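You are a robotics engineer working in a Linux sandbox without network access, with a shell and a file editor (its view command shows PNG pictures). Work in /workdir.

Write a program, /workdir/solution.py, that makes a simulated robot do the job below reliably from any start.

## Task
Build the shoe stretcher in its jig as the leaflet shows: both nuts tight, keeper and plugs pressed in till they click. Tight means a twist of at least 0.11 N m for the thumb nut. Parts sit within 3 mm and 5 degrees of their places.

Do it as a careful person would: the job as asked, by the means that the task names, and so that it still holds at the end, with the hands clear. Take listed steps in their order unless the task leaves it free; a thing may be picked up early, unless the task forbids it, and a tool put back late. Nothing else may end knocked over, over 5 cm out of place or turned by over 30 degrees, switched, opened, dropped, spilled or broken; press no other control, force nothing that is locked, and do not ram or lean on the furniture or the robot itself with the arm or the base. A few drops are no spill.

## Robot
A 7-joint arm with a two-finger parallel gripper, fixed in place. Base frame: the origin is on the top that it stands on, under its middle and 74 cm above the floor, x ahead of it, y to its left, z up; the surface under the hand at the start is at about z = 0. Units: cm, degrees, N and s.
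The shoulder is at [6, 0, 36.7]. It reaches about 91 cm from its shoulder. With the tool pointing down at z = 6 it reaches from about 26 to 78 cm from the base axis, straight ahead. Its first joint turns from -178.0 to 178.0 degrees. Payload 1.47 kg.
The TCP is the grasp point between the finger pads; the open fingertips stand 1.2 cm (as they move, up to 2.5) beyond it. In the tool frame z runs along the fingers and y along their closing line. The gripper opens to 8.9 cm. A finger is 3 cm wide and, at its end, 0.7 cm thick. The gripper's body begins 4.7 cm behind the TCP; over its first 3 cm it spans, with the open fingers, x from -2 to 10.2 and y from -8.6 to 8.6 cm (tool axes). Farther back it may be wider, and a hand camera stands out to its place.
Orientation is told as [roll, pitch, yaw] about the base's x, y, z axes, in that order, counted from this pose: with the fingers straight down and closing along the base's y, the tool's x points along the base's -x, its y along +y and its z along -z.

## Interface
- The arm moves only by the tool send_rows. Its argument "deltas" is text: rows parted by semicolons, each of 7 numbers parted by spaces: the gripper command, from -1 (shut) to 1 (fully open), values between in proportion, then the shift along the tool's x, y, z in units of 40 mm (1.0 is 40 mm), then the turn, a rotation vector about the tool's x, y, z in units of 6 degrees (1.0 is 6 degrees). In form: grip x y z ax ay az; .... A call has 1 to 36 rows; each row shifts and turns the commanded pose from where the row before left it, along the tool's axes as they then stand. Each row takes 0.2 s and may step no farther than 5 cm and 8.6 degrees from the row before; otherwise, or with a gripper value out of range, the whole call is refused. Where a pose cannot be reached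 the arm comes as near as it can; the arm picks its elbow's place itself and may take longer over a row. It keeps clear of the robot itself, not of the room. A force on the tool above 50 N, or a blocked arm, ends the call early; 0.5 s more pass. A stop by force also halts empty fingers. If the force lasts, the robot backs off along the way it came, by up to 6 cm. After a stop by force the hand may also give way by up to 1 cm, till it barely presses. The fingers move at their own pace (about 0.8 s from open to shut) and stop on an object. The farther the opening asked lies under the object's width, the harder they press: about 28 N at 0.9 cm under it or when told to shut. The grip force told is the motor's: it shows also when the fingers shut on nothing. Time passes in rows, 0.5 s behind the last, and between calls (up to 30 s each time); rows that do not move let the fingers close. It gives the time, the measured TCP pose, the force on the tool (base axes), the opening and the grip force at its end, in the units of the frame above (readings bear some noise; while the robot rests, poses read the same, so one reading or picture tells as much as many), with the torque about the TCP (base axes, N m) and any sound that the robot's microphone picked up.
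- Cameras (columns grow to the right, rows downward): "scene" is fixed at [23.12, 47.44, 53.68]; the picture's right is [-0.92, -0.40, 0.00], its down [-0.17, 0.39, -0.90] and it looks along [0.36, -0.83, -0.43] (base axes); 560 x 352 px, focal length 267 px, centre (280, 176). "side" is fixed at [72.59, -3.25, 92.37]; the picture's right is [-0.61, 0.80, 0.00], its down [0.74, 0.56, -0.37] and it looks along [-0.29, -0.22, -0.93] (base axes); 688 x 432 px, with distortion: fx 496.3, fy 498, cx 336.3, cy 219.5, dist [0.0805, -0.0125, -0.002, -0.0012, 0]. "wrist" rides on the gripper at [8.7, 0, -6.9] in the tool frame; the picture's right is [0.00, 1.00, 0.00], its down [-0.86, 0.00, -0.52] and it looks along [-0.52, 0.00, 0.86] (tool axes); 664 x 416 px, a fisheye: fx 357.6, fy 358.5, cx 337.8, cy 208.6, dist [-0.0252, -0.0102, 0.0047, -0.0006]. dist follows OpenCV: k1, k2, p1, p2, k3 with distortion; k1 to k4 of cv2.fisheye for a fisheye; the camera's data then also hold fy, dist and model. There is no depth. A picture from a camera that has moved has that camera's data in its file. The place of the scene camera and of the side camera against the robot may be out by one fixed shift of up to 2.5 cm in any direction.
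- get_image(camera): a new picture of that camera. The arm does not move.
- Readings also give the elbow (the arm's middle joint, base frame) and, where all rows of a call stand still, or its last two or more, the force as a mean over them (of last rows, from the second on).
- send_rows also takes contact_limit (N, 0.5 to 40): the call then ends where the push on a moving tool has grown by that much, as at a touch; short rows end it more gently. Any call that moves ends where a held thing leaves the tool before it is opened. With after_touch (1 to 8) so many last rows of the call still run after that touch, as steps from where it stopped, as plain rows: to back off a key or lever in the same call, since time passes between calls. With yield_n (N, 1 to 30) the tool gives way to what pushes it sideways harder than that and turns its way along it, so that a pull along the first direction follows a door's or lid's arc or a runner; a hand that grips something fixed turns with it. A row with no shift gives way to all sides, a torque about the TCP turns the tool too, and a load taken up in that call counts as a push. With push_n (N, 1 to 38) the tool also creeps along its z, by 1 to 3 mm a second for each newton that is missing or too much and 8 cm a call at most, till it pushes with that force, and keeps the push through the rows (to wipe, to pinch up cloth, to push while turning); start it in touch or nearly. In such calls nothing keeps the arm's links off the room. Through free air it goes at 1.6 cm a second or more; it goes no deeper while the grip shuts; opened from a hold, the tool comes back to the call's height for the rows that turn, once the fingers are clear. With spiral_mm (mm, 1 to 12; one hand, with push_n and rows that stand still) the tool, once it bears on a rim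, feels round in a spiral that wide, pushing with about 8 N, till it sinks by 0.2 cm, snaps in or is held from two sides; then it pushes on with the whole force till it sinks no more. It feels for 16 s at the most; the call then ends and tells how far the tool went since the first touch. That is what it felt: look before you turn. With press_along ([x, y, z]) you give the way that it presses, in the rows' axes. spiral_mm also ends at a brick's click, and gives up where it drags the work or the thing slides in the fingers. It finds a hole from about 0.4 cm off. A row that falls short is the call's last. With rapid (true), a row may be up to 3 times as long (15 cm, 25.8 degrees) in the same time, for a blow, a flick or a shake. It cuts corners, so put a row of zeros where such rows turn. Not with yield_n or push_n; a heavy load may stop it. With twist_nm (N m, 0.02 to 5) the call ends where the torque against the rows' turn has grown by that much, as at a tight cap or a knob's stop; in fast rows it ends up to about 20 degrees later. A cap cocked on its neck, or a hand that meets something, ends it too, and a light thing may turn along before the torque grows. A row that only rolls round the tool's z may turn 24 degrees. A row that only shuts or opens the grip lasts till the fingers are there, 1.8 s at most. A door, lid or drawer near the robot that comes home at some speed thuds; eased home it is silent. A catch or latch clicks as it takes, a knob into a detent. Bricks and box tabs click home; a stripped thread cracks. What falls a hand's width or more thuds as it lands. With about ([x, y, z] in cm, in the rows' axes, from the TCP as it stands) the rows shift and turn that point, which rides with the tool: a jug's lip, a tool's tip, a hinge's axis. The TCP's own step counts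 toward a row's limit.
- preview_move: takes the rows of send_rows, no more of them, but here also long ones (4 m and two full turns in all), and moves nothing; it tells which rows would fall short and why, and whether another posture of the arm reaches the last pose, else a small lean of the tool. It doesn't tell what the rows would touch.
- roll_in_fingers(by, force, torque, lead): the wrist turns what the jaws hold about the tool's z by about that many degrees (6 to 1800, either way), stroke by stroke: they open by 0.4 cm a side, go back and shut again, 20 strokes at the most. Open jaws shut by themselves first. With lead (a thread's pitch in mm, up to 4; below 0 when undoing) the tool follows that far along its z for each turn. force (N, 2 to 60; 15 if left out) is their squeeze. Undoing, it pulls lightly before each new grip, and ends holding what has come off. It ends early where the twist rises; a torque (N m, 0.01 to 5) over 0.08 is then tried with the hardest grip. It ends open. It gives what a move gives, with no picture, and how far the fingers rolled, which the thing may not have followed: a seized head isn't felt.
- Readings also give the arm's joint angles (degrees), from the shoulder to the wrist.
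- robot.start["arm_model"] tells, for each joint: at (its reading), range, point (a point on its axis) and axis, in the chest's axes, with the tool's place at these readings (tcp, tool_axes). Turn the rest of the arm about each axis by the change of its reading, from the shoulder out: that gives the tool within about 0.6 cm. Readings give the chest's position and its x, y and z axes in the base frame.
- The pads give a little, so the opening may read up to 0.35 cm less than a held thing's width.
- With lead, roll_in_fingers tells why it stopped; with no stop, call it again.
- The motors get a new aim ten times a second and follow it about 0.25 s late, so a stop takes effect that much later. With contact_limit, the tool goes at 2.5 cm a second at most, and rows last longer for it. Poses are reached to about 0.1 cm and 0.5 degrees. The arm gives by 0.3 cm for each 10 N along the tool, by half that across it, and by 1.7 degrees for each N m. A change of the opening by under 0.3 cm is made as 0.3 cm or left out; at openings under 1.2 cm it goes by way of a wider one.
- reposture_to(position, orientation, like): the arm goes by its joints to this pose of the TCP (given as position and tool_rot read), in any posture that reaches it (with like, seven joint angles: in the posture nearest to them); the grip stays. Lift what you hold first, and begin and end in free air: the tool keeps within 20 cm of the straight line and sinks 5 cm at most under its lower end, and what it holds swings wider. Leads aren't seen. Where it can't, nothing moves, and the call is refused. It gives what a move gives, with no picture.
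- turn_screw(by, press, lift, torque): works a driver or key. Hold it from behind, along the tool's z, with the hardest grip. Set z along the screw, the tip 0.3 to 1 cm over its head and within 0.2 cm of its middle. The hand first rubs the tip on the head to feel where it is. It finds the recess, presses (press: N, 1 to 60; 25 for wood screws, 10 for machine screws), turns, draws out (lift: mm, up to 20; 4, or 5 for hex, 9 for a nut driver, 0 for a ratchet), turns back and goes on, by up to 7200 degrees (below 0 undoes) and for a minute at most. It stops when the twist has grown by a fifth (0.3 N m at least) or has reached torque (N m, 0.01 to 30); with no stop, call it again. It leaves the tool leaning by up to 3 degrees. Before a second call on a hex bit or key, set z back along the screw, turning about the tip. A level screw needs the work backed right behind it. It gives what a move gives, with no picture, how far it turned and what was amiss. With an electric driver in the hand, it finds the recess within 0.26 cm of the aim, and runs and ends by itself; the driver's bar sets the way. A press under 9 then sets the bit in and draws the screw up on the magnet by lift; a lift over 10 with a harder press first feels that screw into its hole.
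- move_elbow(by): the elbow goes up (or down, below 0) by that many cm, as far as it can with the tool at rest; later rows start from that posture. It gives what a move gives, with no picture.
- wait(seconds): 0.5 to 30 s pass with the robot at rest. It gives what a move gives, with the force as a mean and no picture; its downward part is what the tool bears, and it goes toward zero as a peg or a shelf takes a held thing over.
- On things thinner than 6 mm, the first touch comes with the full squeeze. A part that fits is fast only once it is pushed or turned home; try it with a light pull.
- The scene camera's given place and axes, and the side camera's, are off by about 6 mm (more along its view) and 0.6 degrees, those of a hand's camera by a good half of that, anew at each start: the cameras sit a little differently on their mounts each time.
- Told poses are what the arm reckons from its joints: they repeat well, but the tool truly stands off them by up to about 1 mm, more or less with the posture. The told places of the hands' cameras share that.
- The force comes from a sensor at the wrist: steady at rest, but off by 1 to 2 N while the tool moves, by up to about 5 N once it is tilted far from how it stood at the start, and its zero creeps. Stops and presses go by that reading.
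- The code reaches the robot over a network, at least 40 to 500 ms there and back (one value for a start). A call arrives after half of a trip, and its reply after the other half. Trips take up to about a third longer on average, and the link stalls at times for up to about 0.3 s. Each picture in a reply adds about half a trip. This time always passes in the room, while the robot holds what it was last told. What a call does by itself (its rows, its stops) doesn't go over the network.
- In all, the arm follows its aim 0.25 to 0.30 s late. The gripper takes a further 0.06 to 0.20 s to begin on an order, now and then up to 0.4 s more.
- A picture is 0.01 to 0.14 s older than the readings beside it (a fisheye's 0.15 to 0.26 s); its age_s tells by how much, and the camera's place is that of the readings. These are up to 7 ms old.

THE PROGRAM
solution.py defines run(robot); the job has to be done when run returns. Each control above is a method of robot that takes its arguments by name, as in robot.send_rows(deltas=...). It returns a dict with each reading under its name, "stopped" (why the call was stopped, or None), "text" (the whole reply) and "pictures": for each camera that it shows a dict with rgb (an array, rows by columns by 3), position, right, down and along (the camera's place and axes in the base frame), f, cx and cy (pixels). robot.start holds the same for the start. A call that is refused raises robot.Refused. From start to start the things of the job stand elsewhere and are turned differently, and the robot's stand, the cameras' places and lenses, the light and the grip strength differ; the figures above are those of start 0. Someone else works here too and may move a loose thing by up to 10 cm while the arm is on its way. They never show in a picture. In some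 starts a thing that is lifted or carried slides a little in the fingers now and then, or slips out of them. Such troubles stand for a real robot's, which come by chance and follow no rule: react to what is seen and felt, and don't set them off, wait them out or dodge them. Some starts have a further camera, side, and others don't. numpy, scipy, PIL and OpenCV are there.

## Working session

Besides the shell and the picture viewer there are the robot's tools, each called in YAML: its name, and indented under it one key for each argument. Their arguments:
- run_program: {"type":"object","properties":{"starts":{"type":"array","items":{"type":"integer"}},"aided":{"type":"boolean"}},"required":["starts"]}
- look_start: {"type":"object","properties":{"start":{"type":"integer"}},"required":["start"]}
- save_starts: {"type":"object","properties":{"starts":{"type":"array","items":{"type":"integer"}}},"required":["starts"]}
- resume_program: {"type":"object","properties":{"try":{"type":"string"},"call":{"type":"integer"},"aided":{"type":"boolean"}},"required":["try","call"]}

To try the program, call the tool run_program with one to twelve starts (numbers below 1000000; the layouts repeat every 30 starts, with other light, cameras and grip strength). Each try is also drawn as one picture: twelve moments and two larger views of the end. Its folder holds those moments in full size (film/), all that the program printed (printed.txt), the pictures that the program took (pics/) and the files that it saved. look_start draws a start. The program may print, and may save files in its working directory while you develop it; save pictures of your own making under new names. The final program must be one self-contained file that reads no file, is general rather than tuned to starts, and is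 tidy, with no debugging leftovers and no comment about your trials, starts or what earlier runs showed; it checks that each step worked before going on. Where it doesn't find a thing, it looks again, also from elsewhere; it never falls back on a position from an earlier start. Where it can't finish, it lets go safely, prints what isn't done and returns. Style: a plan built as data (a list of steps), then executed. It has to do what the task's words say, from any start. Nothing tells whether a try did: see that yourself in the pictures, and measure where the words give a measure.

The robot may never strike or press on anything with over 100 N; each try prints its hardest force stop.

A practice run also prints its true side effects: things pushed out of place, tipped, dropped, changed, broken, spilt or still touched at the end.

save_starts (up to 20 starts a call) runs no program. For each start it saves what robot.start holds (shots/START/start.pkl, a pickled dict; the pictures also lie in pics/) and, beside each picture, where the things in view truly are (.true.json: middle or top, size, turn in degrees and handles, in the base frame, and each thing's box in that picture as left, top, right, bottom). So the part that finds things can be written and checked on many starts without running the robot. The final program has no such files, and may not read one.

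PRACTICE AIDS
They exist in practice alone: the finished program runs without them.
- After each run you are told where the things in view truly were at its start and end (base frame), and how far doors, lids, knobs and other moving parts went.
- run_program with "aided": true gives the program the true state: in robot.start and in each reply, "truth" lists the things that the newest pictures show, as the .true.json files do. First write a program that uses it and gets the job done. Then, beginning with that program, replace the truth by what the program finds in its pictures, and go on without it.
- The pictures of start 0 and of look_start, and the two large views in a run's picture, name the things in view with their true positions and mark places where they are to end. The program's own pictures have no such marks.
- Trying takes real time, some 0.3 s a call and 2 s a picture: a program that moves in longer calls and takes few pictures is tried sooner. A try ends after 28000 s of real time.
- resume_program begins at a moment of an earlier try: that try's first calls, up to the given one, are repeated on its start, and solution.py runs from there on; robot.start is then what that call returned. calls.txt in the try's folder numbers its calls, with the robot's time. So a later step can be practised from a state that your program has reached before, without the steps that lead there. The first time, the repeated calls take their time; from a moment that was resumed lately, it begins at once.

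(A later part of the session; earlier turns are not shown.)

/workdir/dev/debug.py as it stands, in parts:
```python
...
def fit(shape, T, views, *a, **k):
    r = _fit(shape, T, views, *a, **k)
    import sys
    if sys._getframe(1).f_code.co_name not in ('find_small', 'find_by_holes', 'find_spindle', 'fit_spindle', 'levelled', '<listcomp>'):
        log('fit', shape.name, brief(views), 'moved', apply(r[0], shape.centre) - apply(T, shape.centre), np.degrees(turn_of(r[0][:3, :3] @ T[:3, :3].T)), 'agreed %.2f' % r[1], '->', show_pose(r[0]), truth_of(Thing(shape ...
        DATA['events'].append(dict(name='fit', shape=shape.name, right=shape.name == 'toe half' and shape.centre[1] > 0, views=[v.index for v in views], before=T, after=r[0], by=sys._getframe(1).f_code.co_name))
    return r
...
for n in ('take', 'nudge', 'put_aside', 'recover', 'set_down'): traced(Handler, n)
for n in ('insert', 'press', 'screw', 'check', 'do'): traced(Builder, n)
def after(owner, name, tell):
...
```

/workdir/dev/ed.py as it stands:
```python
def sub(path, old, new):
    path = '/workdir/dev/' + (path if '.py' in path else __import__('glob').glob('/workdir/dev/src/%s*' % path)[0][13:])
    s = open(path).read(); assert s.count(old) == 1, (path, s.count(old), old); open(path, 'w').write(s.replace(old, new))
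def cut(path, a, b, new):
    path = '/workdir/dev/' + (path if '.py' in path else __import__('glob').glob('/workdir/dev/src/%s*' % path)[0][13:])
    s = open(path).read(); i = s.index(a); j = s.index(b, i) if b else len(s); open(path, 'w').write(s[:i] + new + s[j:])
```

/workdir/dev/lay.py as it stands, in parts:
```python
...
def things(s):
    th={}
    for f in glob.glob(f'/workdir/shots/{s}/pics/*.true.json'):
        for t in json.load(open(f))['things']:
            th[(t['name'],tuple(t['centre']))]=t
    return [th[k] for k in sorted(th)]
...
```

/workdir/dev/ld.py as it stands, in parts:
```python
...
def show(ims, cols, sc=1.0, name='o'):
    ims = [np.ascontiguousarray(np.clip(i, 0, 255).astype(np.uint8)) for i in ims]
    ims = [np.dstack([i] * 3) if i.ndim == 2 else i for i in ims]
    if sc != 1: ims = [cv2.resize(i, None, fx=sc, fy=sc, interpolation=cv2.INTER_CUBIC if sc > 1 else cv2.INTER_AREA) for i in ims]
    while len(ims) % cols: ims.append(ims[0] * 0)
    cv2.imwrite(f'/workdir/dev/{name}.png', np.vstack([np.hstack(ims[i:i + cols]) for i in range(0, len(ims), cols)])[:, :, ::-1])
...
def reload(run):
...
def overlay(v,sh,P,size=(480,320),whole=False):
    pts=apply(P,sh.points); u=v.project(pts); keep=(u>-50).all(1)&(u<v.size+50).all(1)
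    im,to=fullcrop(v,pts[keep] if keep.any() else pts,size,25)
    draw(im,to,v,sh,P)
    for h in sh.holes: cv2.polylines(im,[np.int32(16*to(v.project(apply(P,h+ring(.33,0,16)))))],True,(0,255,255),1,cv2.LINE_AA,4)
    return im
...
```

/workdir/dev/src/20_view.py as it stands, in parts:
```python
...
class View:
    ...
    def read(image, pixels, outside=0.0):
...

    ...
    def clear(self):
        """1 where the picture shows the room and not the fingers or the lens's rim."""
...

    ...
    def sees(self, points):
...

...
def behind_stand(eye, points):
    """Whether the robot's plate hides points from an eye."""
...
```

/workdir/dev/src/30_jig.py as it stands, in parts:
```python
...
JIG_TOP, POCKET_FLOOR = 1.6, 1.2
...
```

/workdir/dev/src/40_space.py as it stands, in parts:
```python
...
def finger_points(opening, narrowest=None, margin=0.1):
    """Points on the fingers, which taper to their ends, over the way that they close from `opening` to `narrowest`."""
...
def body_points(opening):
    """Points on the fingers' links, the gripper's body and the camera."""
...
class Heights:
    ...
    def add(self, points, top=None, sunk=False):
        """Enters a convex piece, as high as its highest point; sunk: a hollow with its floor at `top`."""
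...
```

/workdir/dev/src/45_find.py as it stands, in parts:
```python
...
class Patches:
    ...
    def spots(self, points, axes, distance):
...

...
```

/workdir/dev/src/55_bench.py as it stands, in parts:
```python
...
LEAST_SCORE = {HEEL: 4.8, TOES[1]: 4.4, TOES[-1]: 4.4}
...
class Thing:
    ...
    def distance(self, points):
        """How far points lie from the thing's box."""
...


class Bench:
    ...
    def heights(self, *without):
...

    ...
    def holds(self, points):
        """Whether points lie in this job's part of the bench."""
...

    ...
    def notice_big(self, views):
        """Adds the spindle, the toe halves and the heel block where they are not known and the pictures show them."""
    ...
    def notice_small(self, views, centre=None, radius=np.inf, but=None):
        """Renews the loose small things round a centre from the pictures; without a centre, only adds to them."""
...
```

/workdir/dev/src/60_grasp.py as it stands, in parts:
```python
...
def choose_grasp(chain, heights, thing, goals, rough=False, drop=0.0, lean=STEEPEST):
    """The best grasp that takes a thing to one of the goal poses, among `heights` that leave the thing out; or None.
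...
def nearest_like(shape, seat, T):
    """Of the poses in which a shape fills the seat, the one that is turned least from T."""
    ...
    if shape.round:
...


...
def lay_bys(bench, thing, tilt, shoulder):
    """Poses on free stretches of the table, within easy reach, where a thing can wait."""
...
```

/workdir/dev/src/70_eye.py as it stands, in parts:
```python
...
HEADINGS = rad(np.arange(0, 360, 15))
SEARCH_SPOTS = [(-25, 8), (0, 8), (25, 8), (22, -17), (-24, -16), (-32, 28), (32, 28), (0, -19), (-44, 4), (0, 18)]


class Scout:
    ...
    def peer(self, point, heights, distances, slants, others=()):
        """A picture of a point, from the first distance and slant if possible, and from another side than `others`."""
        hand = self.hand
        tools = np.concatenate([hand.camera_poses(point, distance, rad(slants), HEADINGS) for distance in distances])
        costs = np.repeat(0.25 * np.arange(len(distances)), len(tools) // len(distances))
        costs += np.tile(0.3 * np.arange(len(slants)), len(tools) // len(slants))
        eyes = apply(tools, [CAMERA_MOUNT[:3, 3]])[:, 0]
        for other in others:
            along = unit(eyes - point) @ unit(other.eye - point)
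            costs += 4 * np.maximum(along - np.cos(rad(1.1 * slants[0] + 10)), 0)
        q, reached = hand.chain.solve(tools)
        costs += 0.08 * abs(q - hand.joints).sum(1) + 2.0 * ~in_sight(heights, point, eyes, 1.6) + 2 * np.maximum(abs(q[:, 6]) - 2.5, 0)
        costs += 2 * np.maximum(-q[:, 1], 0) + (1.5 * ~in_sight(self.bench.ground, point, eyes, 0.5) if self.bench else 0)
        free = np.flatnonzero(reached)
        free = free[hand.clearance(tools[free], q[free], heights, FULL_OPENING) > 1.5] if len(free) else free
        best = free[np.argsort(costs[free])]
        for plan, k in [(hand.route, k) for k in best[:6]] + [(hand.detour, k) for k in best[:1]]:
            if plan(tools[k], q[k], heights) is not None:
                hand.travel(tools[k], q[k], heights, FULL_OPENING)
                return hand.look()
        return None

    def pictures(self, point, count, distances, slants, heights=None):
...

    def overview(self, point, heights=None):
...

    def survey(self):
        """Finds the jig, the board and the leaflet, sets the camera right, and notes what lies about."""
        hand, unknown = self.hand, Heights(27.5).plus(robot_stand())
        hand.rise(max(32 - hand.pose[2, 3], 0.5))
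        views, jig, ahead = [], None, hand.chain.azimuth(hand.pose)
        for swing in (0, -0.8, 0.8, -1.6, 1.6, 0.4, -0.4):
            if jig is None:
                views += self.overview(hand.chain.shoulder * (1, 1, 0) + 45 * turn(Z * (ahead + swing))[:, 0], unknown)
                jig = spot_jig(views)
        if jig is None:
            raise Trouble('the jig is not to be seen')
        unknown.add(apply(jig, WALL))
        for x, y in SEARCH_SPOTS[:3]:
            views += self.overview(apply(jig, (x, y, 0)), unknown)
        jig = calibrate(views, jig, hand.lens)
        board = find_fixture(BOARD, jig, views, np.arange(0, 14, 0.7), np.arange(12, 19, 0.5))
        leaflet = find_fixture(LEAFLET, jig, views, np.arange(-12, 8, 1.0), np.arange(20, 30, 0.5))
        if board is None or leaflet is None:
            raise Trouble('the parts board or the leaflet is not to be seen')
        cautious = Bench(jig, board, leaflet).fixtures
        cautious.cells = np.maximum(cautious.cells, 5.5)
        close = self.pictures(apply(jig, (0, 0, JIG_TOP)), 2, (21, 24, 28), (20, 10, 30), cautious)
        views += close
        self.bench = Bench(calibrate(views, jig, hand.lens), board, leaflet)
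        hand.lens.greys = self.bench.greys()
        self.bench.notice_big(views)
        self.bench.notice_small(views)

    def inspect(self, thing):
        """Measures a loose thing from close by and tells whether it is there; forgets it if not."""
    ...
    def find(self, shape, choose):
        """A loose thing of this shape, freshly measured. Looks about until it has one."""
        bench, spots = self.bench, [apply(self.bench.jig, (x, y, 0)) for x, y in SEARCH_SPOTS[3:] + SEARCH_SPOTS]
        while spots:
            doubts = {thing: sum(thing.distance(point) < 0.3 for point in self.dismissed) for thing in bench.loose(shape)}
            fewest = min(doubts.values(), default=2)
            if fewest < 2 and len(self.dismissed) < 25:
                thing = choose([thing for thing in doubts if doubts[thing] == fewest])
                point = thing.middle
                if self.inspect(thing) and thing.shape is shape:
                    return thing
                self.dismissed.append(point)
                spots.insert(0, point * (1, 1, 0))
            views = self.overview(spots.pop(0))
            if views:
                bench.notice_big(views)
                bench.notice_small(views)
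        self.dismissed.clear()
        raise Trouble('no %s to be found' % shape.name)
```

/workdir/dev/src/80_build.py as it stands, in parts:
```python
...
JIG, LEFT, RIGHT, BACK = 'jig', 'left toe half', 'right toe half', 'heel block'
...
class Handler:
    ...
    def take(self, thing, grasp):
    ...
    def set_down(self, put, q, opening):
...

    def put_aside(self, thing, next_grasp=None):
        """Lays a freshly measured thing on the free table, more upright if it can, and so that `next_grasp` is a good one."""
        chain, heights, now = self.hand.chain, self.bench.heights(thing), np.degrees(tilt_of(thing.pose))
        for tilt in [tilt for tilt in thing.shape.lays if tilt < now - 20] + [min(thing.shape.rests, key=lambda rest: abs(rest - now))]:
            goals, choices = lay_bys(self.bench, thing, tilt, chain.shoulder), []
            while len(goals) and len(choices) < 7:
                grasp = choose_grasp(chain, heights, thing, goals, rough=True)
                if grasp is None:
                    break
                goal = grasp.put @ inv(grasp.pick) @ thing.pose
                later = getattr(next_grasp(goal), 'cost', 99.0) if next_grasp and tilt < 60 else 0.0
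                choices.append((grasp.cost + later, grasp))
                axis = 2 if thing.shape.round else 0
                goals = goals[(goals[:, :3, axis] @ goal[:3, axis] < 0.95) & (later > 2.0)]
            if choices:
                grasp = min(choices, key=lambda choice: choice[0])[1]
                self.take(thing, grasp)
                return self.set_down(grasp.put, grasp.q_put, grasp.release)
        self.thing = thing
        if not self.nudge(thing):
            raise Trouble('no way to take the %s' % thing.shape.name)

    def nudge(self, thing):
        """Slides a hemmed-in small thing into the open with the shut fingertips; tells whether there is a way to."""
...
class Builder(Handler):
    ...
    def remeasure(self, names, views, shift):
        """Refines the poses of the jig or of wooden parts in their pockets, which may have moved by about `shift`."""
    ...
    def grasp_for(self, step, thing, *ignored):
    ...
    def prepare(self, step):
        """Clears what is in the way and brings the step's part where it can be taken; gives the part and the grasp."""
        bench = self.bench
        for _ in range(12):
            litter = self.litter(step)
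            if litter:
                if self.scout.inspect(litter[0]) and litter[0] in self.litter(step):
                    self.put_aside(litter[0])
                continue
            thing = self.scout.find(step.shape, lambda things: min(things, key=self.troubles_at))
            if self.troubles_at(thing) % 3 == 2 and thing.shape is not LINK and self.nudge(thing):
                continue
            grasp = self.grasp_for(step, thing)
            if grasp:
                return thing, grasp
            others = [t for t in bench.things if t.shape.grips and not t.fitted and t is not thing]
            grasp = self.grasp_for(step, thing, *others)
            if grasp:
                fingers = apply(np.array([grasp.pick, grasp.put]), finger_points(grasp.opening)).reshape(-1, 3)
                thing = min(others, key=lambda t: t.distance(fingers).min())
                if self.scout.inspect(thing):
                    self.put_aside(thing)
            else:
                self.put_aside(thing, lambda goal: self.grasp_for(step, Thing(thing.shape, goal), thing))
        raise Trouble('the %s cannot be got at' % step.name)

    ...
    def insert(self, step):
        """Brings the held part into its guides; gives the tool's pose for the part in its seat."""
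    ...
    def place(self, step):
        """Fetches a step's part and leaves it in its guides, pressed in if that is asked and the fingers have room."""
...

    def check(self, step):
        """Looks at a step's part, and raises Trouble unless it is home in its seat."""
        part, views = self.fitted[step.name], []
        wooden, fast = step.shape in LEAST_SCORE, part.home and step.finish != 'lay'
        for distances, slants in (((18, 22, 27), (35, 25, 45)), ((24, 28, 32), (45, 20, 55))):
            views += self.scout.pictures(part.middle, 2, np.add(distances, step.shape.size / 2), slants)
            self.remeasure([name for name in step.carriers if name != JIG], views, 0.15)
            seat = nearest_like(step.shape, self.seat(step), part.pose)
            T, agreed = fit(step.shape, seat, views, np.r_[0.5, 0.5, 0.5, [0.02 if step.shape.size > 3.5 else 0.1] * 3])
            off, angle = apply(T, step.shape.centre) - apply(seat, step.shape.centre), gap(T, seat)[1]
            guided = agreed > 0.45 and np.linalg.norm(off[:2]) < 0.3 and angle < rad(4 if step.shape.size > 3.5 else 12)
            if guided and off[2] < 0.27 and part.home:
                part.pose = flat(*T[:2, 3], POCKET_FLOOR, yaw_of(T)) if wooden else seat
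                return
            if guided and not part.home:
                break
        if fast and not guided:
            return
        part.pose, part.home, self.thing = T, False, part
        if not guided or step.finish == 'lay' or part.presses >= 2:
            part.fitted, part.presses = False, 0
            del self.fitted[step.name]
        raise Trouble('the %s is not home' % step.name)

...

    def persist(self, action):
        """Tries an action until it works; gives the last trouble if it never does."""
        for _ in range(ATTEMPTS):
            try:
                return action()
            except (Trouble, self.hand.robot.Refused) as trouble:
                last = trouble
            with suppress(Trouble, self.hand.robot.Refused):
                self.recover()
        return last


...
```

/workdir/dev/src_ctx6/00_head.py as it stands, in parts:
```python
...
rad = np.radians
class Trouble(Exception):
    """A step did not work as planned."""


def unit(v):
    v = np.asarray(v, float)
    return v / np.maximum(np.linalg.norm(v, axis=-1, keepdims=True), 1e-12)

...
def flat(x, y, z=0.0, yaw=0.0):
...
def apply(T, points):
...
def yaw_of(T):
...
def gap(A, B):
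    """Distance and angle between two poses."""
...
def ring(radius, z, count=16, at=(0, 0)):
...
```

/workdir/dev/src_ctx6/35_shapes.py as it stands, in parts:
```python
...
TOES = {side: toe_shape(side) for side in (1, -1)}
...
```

```bash
cd /workdir/dev; export OMP_NUM_THREADS=1; cat > e.py <<'E'
from ed import *
sub('80', '''    def put_aside(self, thing, next_grasp=None):
        """Lays a freshly measured thing on the free table, more upright if it can, and so that `next_grasp` is a good one."""
        chain, heights, now''', '''    def hindrance(self, thing, plan):
        """The loose part that is most in the way of a grasp which `plan` finds when all loose parts are left out; or None."""
        others = [other for other in self.bench.things if other.shape.grips and not other.fitted and other is not thing]
        grasp = plan(*others)
        if grasp and others:
            points = np.r_[finger_points(grasp.opening), body_points(grasp.opening)]
            points = apply(np.array([grasp.pick, grasp.put]), points).reshape(-1, 3)
            return min(others, key=lambda other: other.distance(points).min())
        return None

    def put_aside(self, thing, next_grasp=None, waiting=()):
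        """Lays a freshly measured thing on the free table, more upright if it can, and so that `next_grasp` is a good one.

        If it can't be taken, it is slid into the open, or a part that is in the way is laid aside in its stead.
        """
        chain, heights, now''')
sub('80', '''        self.thing = thing
        if not self.nudge(thing):
            raise Trouble('no way to take the %s' % thing.shape.name)
''', '''        if self.nudge(thing):
            return
        goals = lay_bys(self.bench, thing, tilt, chain.shoulder)
        other = self.hindrance(thing, lambda *ignored: choose_grasp(chain, self.bench.heights(thing, *ignored), thing, goals, rough=True))
        if other is None or other in waiting:
            raise Trouble('no way to take the %s' % thing.shape.name)
        if self.scout.inspect(other):
            self.put_aside(other, waiting=(thing, *waiting))
''')
sub('80', '''                self.take(thing, grasp)
                return self.set_down(grasp.put, grasp.q_put, grasp.release)
''', '''                self.take(thing, grasp)
                self.set_down(grasp.put, grasp.q_put, grasp.release)
                return
''')
cut('80', "            others = [t for t in bench.things if t.shape.grips", "        raise Trouble('the %s cannot be got at'", '''            other = self.hindrance(thing, lambda *ignored: self.grasp_for(step, thing, *ignored))
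            if other is None:
                self.put_aside(thing, lambda goal: self.grasp_for(step, Thing(thing.shape, goal), thing))
            elif self.scout.inspect(other):
                self.put_aside(other, waiting=(thing,))
''')
sub('80', '''gives the part and the grasp."""
        bench = self.bench
''', '''gives the part and the grasp."""
''')
E
cat ed.py; python e.py; sed -n '/def prepare/,/def slide_in/p' src/80_build.py; ./sm 024_start19; ./lg 024_start19 '> do' 70 170 | grep -v 'fit\|jig moved'
```

```text
def sub(path, old, new):
    path = '/workdir/dev/' + (path if '.py' in path else __import__('glob').glob('/workdir/dev/src/%s*' % path)[0][13:])
    s = open(path).read(); assert s.count(old) == 1, (path, s.count(old), old); open(path, 'w').write(s.replace(old, new))
def cut(path, a, b, new):
    path = '/workdir/dev/' + (path if '.py' in path else __import__('glob').glob('/workdir/dev/src/%s*' % path)[0][13:])
    s = open(path).read(); i = s.index(a); j = s.index(b, i) if b else len(s); open(path, 'w').write(s[:i] + new + s[j:])
    def prepare(self, step):
        """Clears what is in the way and brings the step's part where it can be taken; gives the part and the grasp."""
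        for _ in range(12):
            litter = self.litter(step)
            if litter:
                if self.scout.inspect(litter[0]) and litter[0] in self.litter(step):
                    self.put_aside(litter[0])
                continue
            thing = self.scout.find(step.shape, lambda things: min(things, key=self.troubles_at))
            if self.troubles_at(thing) % 3 == 2 and thing.shape is not LINK and self.nudge(thing):
                continue
            grasp = self.grasp_for(step, thing)
            if grasp:
                return thing, grasp
            other = self.hindrance(thing, lambda *ignored: self.grasp_for(step, thing, *ignored))
            if other is None:
                self.put_aside(thing, lambda goal: self.grasp_for(step, Thing(thing.shape, goal), thing))
            elif self.scout.inspect(other):
                self.put_aside(other, waiting=(thing,))
        raise Trouble('the %s cannot be got at' % step.name)

    def slide_in(self, step, put):
== 024_start19
Ltoe#15: l0/0 T0.41 SP[0.07, -0.11, -0.06] | chk [-0.07, 0.06, 0.04] a0.82
Rtoe#43: gone(half) !!no toe half to be found 
Rtoe#92: gone(plug) !!no toe half to be found 
Rtoe#141: gone(plug) gone(half) !!no toe half to be found 
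Rtoe#198: gone(plug) !!no toe half to be found 
Rtoe#245: gone(plug) !!no toe half to be found 
Rtoe#294: gone(plug) !!no toe half to be found 
Rtoe#343: !!no toe half to be found 
end calls 390 views 148 clock 1124 cpu 115
> do  left toe half [call 15, t 33]
  > inspect  <toe half [-28.39  10.25   0.  ] y97.5 t0.3 s6.03> [call 15, t 33]
    #17 reposture_to  p[34.13, 24.56, 12.86] q[ 41   3   0 154 -29  14  68] F[-0.2, -0.1, -0.1] M[0.03, -0.03, -0.01] w8.87  
  < inspect True <toe half [-28.38  10.33   0.  ] y98.1 t0.0 s5.98> TRUE toe half d[ 0.04  0.01 -0.05] dyaw 0.2 tilt 0
  < choose_grasp <grasp c1.36 w3.6 open 5.0/5.0 lean 0/0 q[ 91.  26.  -0. 148.  -0.   7.  -7.]>
  > take  <toe half [-28.38  10.33   0.  ] y98.1 t0.0 s5.98>  [call 21, t 56]
    #23 reposture_to  p[5.48, 34.38, 15.95] q[ 86  -6   2 156  12  26 -72] F[0.0, 0.1, -0.1] M[-0.01, 0.0, 0.0] w8.87  
    #28 send_rows {'contact_limit': 6} p[5.38, 36.84, 3.07] q[ 90  25   0 147  -1   6  -6] F[0.0, 0.1, 0.1] M[-0.01, -0.01, 0.0] w4.99  
  > insert  left toe half [call 30, t 71]
    in hand  TRUE toe half d[ 0.04 -0.1   0.05] dyaw 0.2 tilt 0
    #35 send_rows {'contact_limit': 3.0} p[42.82, 27.22, 4.65] q[ 57  33 -18 128  27  22  16] F[0.0, 0.1, -1.1] M[-0.01, -0.02, -0.01] w3.57 stopped in row 4: TOUCH 
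    touch True [-0.04  0.05  0.66]
    #36 send_rows {'push_n': 8, 'spiral_mm': 3.5} p[42.85, 27.1, 4.22] q[ 54  33 -15 128  27  21  17] F[5.0, -3.2, 6.3] M[-0.21, -0.05, 0.83] w3.60  {'the tool went since
    spiral [ 0.07 -0.11 -0.06]
  > check  left toe half [call 38, t 101]
> do  right toe half [call 43, t 111]
  > inspect  <toe half [-19.74   5.1   -0.04] y96.0 t0.9 s6.10> [call 43, t 111]
  < inspect False <toe half [-19.74   5.1   -0.04] y96.0 t0.9 s6.10> TRUE toe half d[ 4.33  6.65 -0.09] dyaw -1.0 tilt 0
  #49 reposture_to  p[14.67, 29.22, 11.86] q[ 67  -3   5 165 -16  13  58] F[-0.3, -0.2, -0.2] M[0.03, -0.06, -0.01] w8.87  
  notice_small + <thumb nut [12.62  7.66  1.69] y-177.0 t90.0 s0.84>  TRUE thumb nut d[-0.85  0.11  0.79] dyaw 30.0 tilt 45
  notice_small + <thumb nut [ 15.22 -13.91   0.72] y-29.8 t90.1 s0.71>  TRUE thumb nut d[ 0.04 -0.09  0.22] dyaw 179.2 tilt 0
  #65 reposture_to  p[-7.98, 31.86, 32.55] q[  96   -4    4  122   19   86 -145] F[-0.3, 0.6, -1.1] M[-0.18, 0.0, 0.04] w8.87  
  #73 reposture_to  p[37.73, 31.48, 32.67] q[  32   11    1  103   22   86 -137] F[0.0, 1.4, -0.1] M[-0.19, 0.02, 0.12] w8.87  
  notice_small + <keeper [ 13.5  -12.     0.72] y-83.8 t90.0 s0.72>  TRUE thumb nut d[-1.43  0.75  0.22] dyaw 125.2 tilt 0
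  notice_small + <plug [-15.05  -6.52   1.68] y133.9 t51.0 s0.64>  TRUE toe half d[ 8.45 -4.42  0.11] dyaw 36.9 tilt 0
  #89 reposture_to  p[-8.02, 31.73, 32.6] q[  95   -4    5  123   19   86 -145] F[-0.5, 0.9, -1.0] M[-0.21, -0.02, 0.07] w8.87  
  TROUBLE no toe half to be found
> recover  [call 91, t 254]
> do  right toe half [call 92, t 256]
  > inspect  <plug [-15.05  -6.52   1.68] y133.9 t51.0 s0.64> [call 92, t 256]
    #96 reposture_to  p[20.18, 20.68, 12.72] q[ 64   3 -11 150   5  51   3] F[-0.6, 0.6, -0.7] M[-0.13, -0.04, 0.07] w8.87  
  < inspect False <plug [-15.05  -6.52   1.68] y133.9 t51.0 s0.64> TRUE toe half d[ 8.45 -4.42  0.11] dyaw 36.9 tilt 0
  notice_small + <plug [-14.97  -6.47   1.68] y140.9 t51.0 s0.57>  TRUE toe half d[ 8.46 -4.44  0.1 ] dyaw 43.9 tilt 0
  #110 reposture_to  p[44.82, 3.4, 36.64] q[  11    2  -18  108   19   94 -145] F[-0.3, 0.9, 0.3] M[-0.14, -0.04, 0.06] w8.87  
  #114 reposture_to  p[-7.98, 31.78, 32.35] q[  96   -4    3  123   19   86 -145] F[-0.2, 0.7, -1.1] M[-0.2, 0.03, 0.05] w8.87  
  notice_small + <toe link [21.35 19.77  1.12] y125.6 t0.0 s0.73>  TRUE bunion plug d[ 2.19  1.61 -0.48] dyaw 106.6 tilt 0
  #122 reposture_to  p[37.75, 31.43, 32.73] q[  31   11    1  103   22   87 -137] F[0.0, 1.5, 0.0] M[-0.22, 0.01, 0.14] w8.87  
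  #138 reposture_to  p[-7.94, 31.82, 32.69] q[  94   -5    5  123   19   86 -145] F[0.0, 0.9, -0.9] M[-0.2, 0.04, 0.05] w8.87  
  TROUBLE no toe half to be found
> recover  [call 140, t 400]
> do  right toe half [call 141, t 402]
  > inspect  <plug [-14.97  -6.47   1.68] y140.9 t51.0 s0.57> [call 141, t 402]
    #145 reposture_to  p[20.28, 20.51, 12.87] q[ 57   2  -4 151   4  51   4] F[-0.1, 1.3, -0.6] M[-0.22, 0.02, 0.08] w8.87  
  < inspect False <plug [-14.97  -6.47   1.68] y140.9 t51.0 s0.57> TRUE toe half d[ 8.46 -4.44  0.1 ] dyaw 43.9 tilt 0
  #159 reposture_to  p[44.6, 3.47, 36.5] q[   0    2   -7  108   18   94 -144] F[0.2, 1.3, 0.3] M[-0.2, 0.02, 0.11] w8.87  
  #163 reposture_to  p[-7.93, 31.8, 32.61] q[  95   -4    5  123   19   86 -145] F[0.0, 1.0, -1.3] M[-0.24, 0.05, 0.05] w8.87  
  #171 reposture_to  p[37.94, 31.39, 32.65] q[  31   11    0  103   22   87 -137] F[0.3, 1.5, -0.2] M[-0.21, 0.06, 0.15] w8.87  
  notice_small + <plug [-14.64  -6.46   1.69] y133.4 t51.0 s0.57>  TRUE toe half d[ 8.86 -4.36  0.11] dyaw 36.4 tilt 0
  notice_big + <toe half [-10.8   20.43   1.62] y2.3 t2.5 s4.72>  TRUE bunion plug d[6.84 0.77 2.77] dyaw 164.3 tilt 0
  > inspect  <toe half [-10.8   20.43   1.62] y2.3 t2.5 s4.72> [call 179, t 514]
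    notice_small - <plug [-18.29  20.19   2.16] y134.3 t143.1 s0.87>
    notice_small + <plug [-17.51  19.64   2.31] y-0.5 t171.1 s0.97>  TRUE bunion plug d[ 0.08 -0.02  0.32] dyaw 161.5 tilt 0
  < inspect False <toe half [-10.8   20.43   1.62] y2.3 t2.5 s4.72> TRUE bunion plug d[6.84 0.77 2.77] dyaw 164.3 tilt 0
  #191 reposture_to  p[44.7, 3.47, 36.66] q[   5    2  -12  108   19   94 -144] F[0.1, 1.3, 0.0] M[-0.18, 0.03, 0.11] w8.87  
  #195 reposture_to  p[-8.01, 31.77, 32.54] q[  97   -5    3  123   19   86 -145] F[0.0, 1.0, -1.2] M[-0.24, 0.04, 0.06] w8.87  
  TROUBLE no toe half to be found
> recover  [call 197, t 562]
> do  right toe half [call 198, t 565]
  > inspect  <plug [-14.64  -6.46   1.69] y133.4 t51.0 s0.57> [call 198, t 565]
    #202 reposture_to  p[20.5, 20.53, 12.83] q[ 54   3  -2 150   4  52   4] F[0.1, 1.2, -0.8] M[-0.22, 0.06, 0.07] w8.87  
  < inspect False <plug [-14.64  -6.46   1.69] y133.4 t51.0 s0.57> TRUE toe half d[ 8.86 -4.36  0.11] dyaw 36.4 tilt 0
  #218 reposture_to  p[-8.05, 31.86, 32.62] q[  97   -4    3  122   19   86 -145] F[-0.2, 0.9, -1.2] M[-0.22, 0.03, 0.07] w8.87  
  #226 reposture_to  p[37.77, 31.52, 32.63] q[  31   11    1  103   22   87 -137] F[-0.1, 1.4, -0.9] M[-0.19, 0.06, 0.13] w8.87  
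  notice_small + <plug [-14.69  -6.42   1.7 ] y137.6 t51.0 s0.62>  TRUE toe half d[ 8.77 -4.36  0.13] dyaw 40.6 tilt 0
  #242 reposture_to  p[-8.05, 31.91, 32.46] q[  92   -4    8  122   20   86 -145] F[-0.1, 0.9, -1.4] M[-0.23, 0.05, 0.06] w8.87  
```

```bash
cd /workdir/dev; export OMP_NUM_THREADS=1; cat > t_x.py <<'E'
exec(open('/workdir/dev/ld.py').read())
vs,d=reload('024_start19'); 
T=[t for r in d['views'][12:] for t in r['truth'] if t['name']=='toe half' and t['centre'][0]<20][0]; print(T)
P=flat(*T['centre'][:2],0,rad(T['yaw'])); sh=TOES[-1]; ims=[]
for k in range(10,148):
    v=vs[k]; s=v.sees(apply(P,sh.holes)); 
    if s.any(): print(k,s*1,v.sees(apply(P,[(5.55,.5,4.3)]))*1,np.linalg.norm(v.eye-P[:3,3]).round(),end=' | ')
    if s.any() and len(ims)<6: ims.append(overlay(v,sh,P,(340,240)))
show(ims,3)
E
timeout 300 python t_x.py
```

```text
{'name': 'toe half', 'centre': [14.3, 29.6, 2.2], 'size': [16.5, 3.6, 4.3], 'yaw': 96.0, 'tilt': 0, 'foot_top_z': [0.0, 4.3]}
11 [1 1 1] [1] 44.0 | 12 [0 1 0] [0] 30.0 | 13 [1 1 1] [1] 21.0 | 14 [1 1 1] [1] 21.0 | 15 [1 1 1] [1] 43.0 | 16 [1 1 0] [0] 64.0 | 17 [1 1 1] [1] 31.0 | 18 [1 0 1] [1] 50.0 | 21 [0 1 0] [0] 49.0 | 22 [1 1 1] [1] 49.0 | 23 [1 1 1] [1] 43.0 | 24 [1 1 1] [1] 48.0 | 25 [1 1 1] [1] 62.0 | 26 [1 1 1] [1] 64.0 | 27 [1 1 1] [1] 31.0 | 28 [1 0 1] [1] 50.0 | 31 [0 1 0] [0] 49.0 | 32 [1 1 1] [1] 49.0 | 33 [1 1 1] [0] 18.0 | 34 [1 1 1] [1] 27.0 | 36 [1 1 1] [1] 31.0 | 37 [1 0 1] [1] 50.0 | 40 [0 1 0] [0] 49.0 | 41 [1 1 1] [1] 49.0 | 42 [1 1 1] [1] 43.0 | 43 [1 1 1] [1] 48.0 | 44 [1 1 1] [1] 62.0 | 45 [1 1 1] [1] 64.0 | 46 [1 1 1] [1] 31.0 | 47 [1 0 1] [1] 50.0 | 50 [0 1 0] [0] 49.0 | 51 [1 1 1] [1] 49.0 | 52 [1 1 1] [0] 18.0 | 53 [1 1 1] [1] 27.0 | 55 [1 1 1] [1] 31.0 | 56 [1 0 1] [1] 50.0 | 59 [0 1 0] [0] 49.0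 | 60 [1 1 1] [1] 49.0 | 61 [1 1 1] [1] 43.0 | 62 [1 1 1] [1] 48.0 | 63 [1 1 1] [1] 62.0 | 64 [1 1 1] [1] 64.0 | 65 [1 1 1] [1] 31.0 | 66 [1 0 1] [1] 50.0 | 67 [1 1 1] [1] 29.0 | 68 [1 1 1] [1] 33.0 | 69 [1 1 1] [1] 49.0 | 72 [0 1 0] [0] 49.0 | 73 [1 1 1] [1] 49.0 | 74 [1 1 1] [0] 18.0 | 75 [1 1 1] [1] 27.0 | 77 [1 1 1] [1] 31.0 | 78 [1 0 1] [1] 50.0 | 81 [0 1 0] [0] 49.0 | 82 [1 1 1] [1] 49.0 | 83 [1 1 1] [1] 43.0 | 84 [1 1 1] [1] 48.0 | 85 [1 1 1] [1] 62.0 | 86 [1 1 1] [1] 64.0 | 87 [1 1 1] [1] 31.0 | 88 [1 0 1] [1] 50.0 | 91 [0 1 0] [0] 49.0 | 92 [1 1 1] [1] 49.0 | 93 [1 1 1] [0] 18.0 | 94 [1 1 1] [1] 27.0 | 96 [1 1 1] [1] 31.0 | 97 [1 0 1] [1] 50.0 | 100 [1 1 0] [0] 49.0 | 101 [1 1 1] [1] 49.0 | 102 [1 1 1] [1] 43.0 | 103 [1 1 1] [1] 48.0 | 104 [1 1 1] [1] 62.0 | 105 [1 1 0] [0] 64.0 | 106 [1 1 1] [1] 31.0 | 107 [1 0 1] [1] 50.0 | 110 [1 1 0] [0] 49.0 | 111 [1 1 1] [1] 49.0 | 112 [1 1 1] [0] 18.0 | 113 [1 1 1] [1] 27.0 | 115 [1 1 1] [1] 31.0 | 116 [1 0 1] [1] 50.0 | 119 [0 1 0] [0] 49.0 | 120 [1 1 1] [1] 49.0 | 121 [1 1 1] [1] 43.0 | 122 [1 1 1] [1] 47.0 | 123 [1 1 1] [1] 62.0 | 124 [1 1 1] [1] 64.0 | 125 [1 1 1] [1] 31.0 | 126 [1 0 1] [1] 50.0 | 129 [0 1 0] [0] 49.0 | 130 [1 1 1] [1] 49.0 | 132 [1 1 1] [1] 31.0 | 133 [1 0 1] [1] 50.0 | 136 [0 1 0] [0] 49.0 | 137 [1 1 1] [1] 49.0 | 138 [1 1 1] [1] 43.0 | 139 [1 1 1] [1] 47.0 | 140 [1 1 1] [1] 62.0 | 141 [1 1 1] [1] 64.0 | 142 [1 1 1] [1] 31.0 | 143 [1 0 1] [1] 50.0 | 146 [1 1 0] [0] 49.0 | 147 [1 1 1] [1] 49.0 | 
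```

View /workdir/dev/o.png

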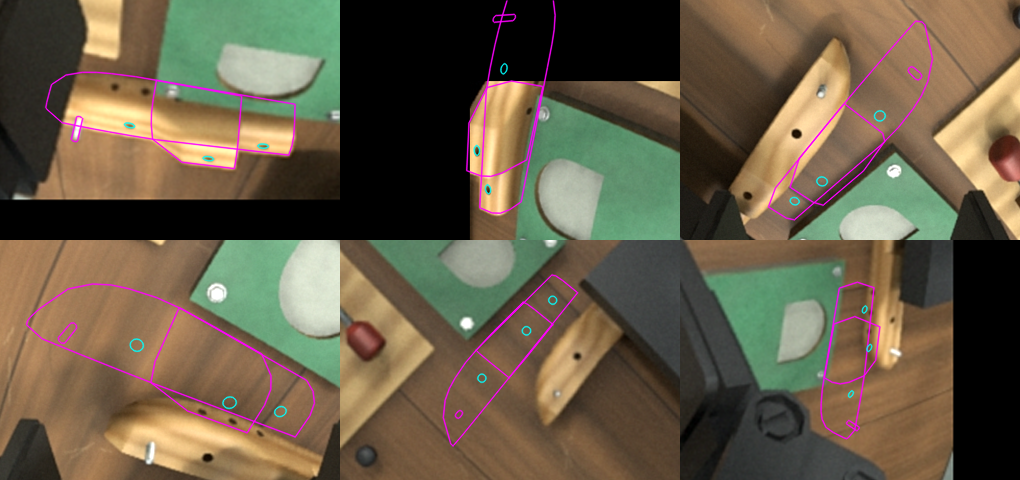

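```bash
cd /workdir/dev; export OMP_NUM_THREADS=1; cat > e.py <<'E'
from ed import *
sub('00', '''    """A step did not work as planned."""
''', '''    """A step did not work as planned."""


class Missing(Trouble):
    """A part is nowhere to be seen."""
''')
sub('70', '''(-44, 4), (0, 18)]
''', '''(-44, 4), (0, 18)]
UNDER_PLATE = np.array([(11, 19, 3), (11, -10, 3), (-2, 19, 3), (-2, -10, 3), (11, 5, 3)], float)
''')
sub('70', '''        free = np.flatnonzero(reached)
''', '''        costs += 5 * behind_stand(eyes[:, None], point + ring(3.0, 1.0, 6)).mean(1)
        free = np.flatnonzero(reached)
''')
sub('70', '''    def survey(self):''', '''    def peek(self, point):
        return self.pictures(point, 2, (26, 30, 22), (55, 45, 65, 35))

    def survey(self):''')
cut('70', "        bench, spots = self.bench, [apply", "            doubts =", '''        bench = self.bench
        overviews = [(self.overview, apply(bench.jig, (x, y, 0))) for x, y in SEARCH_SPOTS]
        looks = overviews[3:] + overviews[:3] + [(self.peek, spot) for spot in UNDER_PLATE[bench.holds(UNDER_PLATE)]] + overviews[3:]
        while looks:
''')
sub('70', '''                spots.insert(0, point * (1, 1, 0))
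            views = self.overview(spots.pop(0))
            if views:
                bench.notice_big(views)
                bench.notice_small(views)
        self.dismissed.clear()
        raise Trouble(''', '''                looks.insert(0, (self.overview, point * (1, 1, 0)))
            look, spot = looks.pop(0)
            views = look(spot)
            bench.notice_big(views)
            bench.notice_small(views)
        self.dismissed.clear()
        raise Missing(''')
cut('80', "    def check(self, step):", "    def persist(", '''    def in_seat(self, step, like, views):
        """Measures a step's part near its seat: its pose, the seat's, whether it is in its guides, and whether it is down."""
        self.remeasure([name for name in step.carriers if name != JIG], views, 0.15)
        shape, big = step.shape, step.shape.size > 3.5
        seat = nearest_like(shape, self.seat(step), like)
        T, agreed = fit(shape, seat, views, np.r_[0.5, 0.5, 0.5, [0.02 if big else 0.1] * 3])
        off = apply(T, shape.centre) - apply(seat, shape.centre)
        return T, seat, agreed > 0.45 and np.linalg.norm(off[:2]) < 0.3 and gap(T, seat)[1] < rad(4 if big else 12), off[2] < 0.27

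    def check(self, step):
        """Looks at a step's part, and raises Trouble unless it is home in its seat."""
        part, views = self.fitted[step.name], []
        for distances, slants in (((18, 22, 27), (35, 25, 45)), ((24, 28, 32), (45, 20, 55))):
            views += self.scout.pictures(part.middle, 2, np.add(distances, step.shape.size / 2), slants)
            T, seat, guided, down = self.in_seat(step, part.pose, views)
            if guided and down and part.home:
                part.pose = flat(*T[:2, 3], POCKET_FLOOR, yaw_of(T)) if step.shape in LEAST_SCORE else seat
                return
            if guided and not part.home:
                break
        if part.home and step.finish != 'lay' and not guided:
            return
        part.pose, part.home, self.thing = T, False, part
        if not guided or step.finish == 'lay' or part.presses >= 2:
            part.fitted, part.presses = False, 0
            del self.fitted[step.name]
        raise Trouble('the %s is not home' % step.name)

    def adopt(self, step):
        """Looks whether a missing part already stands in its guides; if so, notes it as fitted."""
        seat = self.seat(step)
        views = self.scout.pictures(apply(seat, step.shape.centre), 3, np.add((20, 24, 28), step.shape.size / 2), (35, 25, 45))
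        T, _, guided, _ = self.in_seat(step, seat, views)
        if guided:
            self.fitted[step.name] = Thing(step.shape, T, fitted=True, home=step.finish == 'lay')
            self.bench.things.append(self.fitted[step.name])
        return guided

    def do(self, step):
        try:
            if step.name not in self.fitted:
                self.place(step)
        except Missing:
            if not self.adopt(step):
                raise
        part = self.fitted[step.name]
        if not part.home:
            part.home = {'press': self.press, 'screw': self.screw}[step.finish](step, part)
        self.check(step)

''')
sub('debug.py', "for n in ('insert', 'press', 'screw', 'check', 'do')", "for n in ('insert', 'press', 'screw', 'check', 'do', 'adopt')")
E
python e.py; timeout 600 python t_route.py 024_start16,11,aside 2>&1 | tail -5; ./sm 024_start22 | cut -c1-300; ./iv 024_start22 link
```

```text
    view = self.peer(point, heights, distances, slants, views)
  File "/workdir/dev/src/70_eye.py", line 25, in peer
    costs += 0.08 * abs(q - hand.joints).sum(1) + 2.0 * ~in_sight(heights, point, eyes, 1.6) + 2 * np.maximum(abs(q[:, 6]) - 2.5, 0)
                            ^^^^^^^^^^^
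AttributeError: 'Hand' object has no attribute 'joints'
== 024_start22
Ltoe#17: ASIDE(spindle t35) T0.01 ASIDE(half t0) T0.07 l0/0 T0.02 | chk [0.02, 0.07, -0.01] a0.82
Rtoe#79: l5/5 T-0.01 | chk [-0.01, -0.01, 0.02] a0.90
heel block#108: l15/15 T0.00 | chk [0.08, 0.01, -0.05] a1.00
spindle#134: l0/0 T0.04 | chk [0.06, -0.06, -0.1] a0.64
keeper#160: ASIDE(keeper t89) !!a part slipped out of the fingers 
keeper#181: ASIDE(keeper t180) T0.43 ASIDE(keeper t90) !!a part slipped out of the fingers 
keeper#217: l65/25 !!a part slipped out of the fingers 
keeper#242: ASIDE(keeper t90) T0.11 l0/0 HAND[0.2, 0.07, -0.1] t1 T0.12 11N* | chk [-0.02, -0.0, -0.1] a0.90
toe link#295: l0/0 !!a part slipped out of the fingers 
toe link#317: ASIDE(link t0) NUDGE !!no way to take the toe link 
toe link#327: gone(link) gone(link) ASIDE(link t0) NUDGE !!no way to take the toe link 
toe link#359: !!no toe link to be found 
toe link#400: gone(link) ASIDE(link t0) NUDGE !!no way to take the toe link 
toe link#421: gone(link) gone(link) ASIDE(link t0) NUDGE !!no way to take the toe link 
toe link#483: gone(link) !!no toe link to be found 
end calls 540 views 156 clock 1368 cpu 114
v65 True <toe link [15.34 15.19  1.73] y-179.0 t0.0 s0.99> TRUE toe link d[0.07 0.02 0.03] dyaw -180.0 tilt 0
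v72 True <toe link [12.3   7.2   0.46] y-88.7 t0.0 s0.57> TRUE toe link d[-0.03  0.02  0.06] dyaw 0.3 tilt 153
v77 False <toe link [12.15  7.01  0.61] y-88.1 t0.2 s0.91> TRUE toe link d[-0.05  0.26  0.21] dyaw 0.9 tilt 153
v80 False <toe link [12.32  7.27 -0.08] y-89.4 t0.0 s0.95> TRUE toe link d[ 0.   -0.05 -0.48] dyaw -0.4 tilt 153
v83 True <toe link [12.31  7.2   0.45] y-88.8 t0.0 s0.62> TRUE toe link d[-0.04  0.02  0.05] dyaw 0.2 tilt 153
v104 False <toe link [12.26  7.19  0.34] y-88.4 t0.1 s0.68> TRUE toe link d[-0.01  0.05 -0.06] dyaw 0.6 tilt 153
v107 True <toe link [12.31  7.22  0.41] y-88.7 t0.0 s0.57> TRUE toe link d[-0.02  0.    0.01] dyaw 0.3 tilt 153
v111 False <toe link [12.27  7.2   0.42] y-87.6 t0.1 s0.65> TRUE toe link d[-0.01  0.04  0.02] dyaw 1.4 tilt 153
v114 False <toe link [12.38  7.23 -0.1 ] y-89.1 t0.0 s0.90> TRUE toe link d[-0.07 -0.05 -0.5 ] dyaw -0.1 tilt 153
v132 True <toe link [12.26  7.18  0.48] y-89.3 t0.0 s0.57> TRUE toe link d[-0.02  0.06  0.08] dyaw -0.3 tilt 153
v143 False <toe link [11.5  41.48 -0.07] y166.7 t0.0 s0.41> TRUE bunion plug d[19.58 -2.85 -0.87] dyaw -93.3 tilt 0
```

```bash
cd /workdir/dev; export OMP_NUM_THREADS=1; timeout 900 python t_cand.py 024_start22,72 024_start22,77 024_start22,80 024_start22,104 024_start22,111 024_start22,114 2>&1 | awk '/^024/{n=0} n++<3'
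```

```text
024_start22,72
  4.62 toe link tilt 35 at [12.29  7.32  0.5 ] agreed 0.72 coarse 2.89 sharp 2.94 cont 5.15 unsup -0.08 rest 0
024_start22,77
  3.11 toe link tilt 33 at [12.3   7.31  0.52] agreed 0.71 coarse 1.85 sharp 1.54 cont 4.69 unsup -0.04 rest 0
024_start22,80
  0.57 toe link tilt 70 at [12.31  7.6   0.45] agreed 0.60 coarse 0.97 sharp 0.91 cont -0.45 unsup -0.38 rest 0
024_start22,104
024_start22,111
  1.41 toe link tilt 48 at [12.37  7.49  0.32] agreed 0.55 coarse 0.93 sharp 1.37 cont 0.90 unsup -0.40 rest 0
024_start22,114
  0.33 toe link tilt 69 at [12.31  7.58  0.42] agreed 0.52 coarse 0.61 sharp 0.70 cont -0.34 unsup -0.42 rest 0
```

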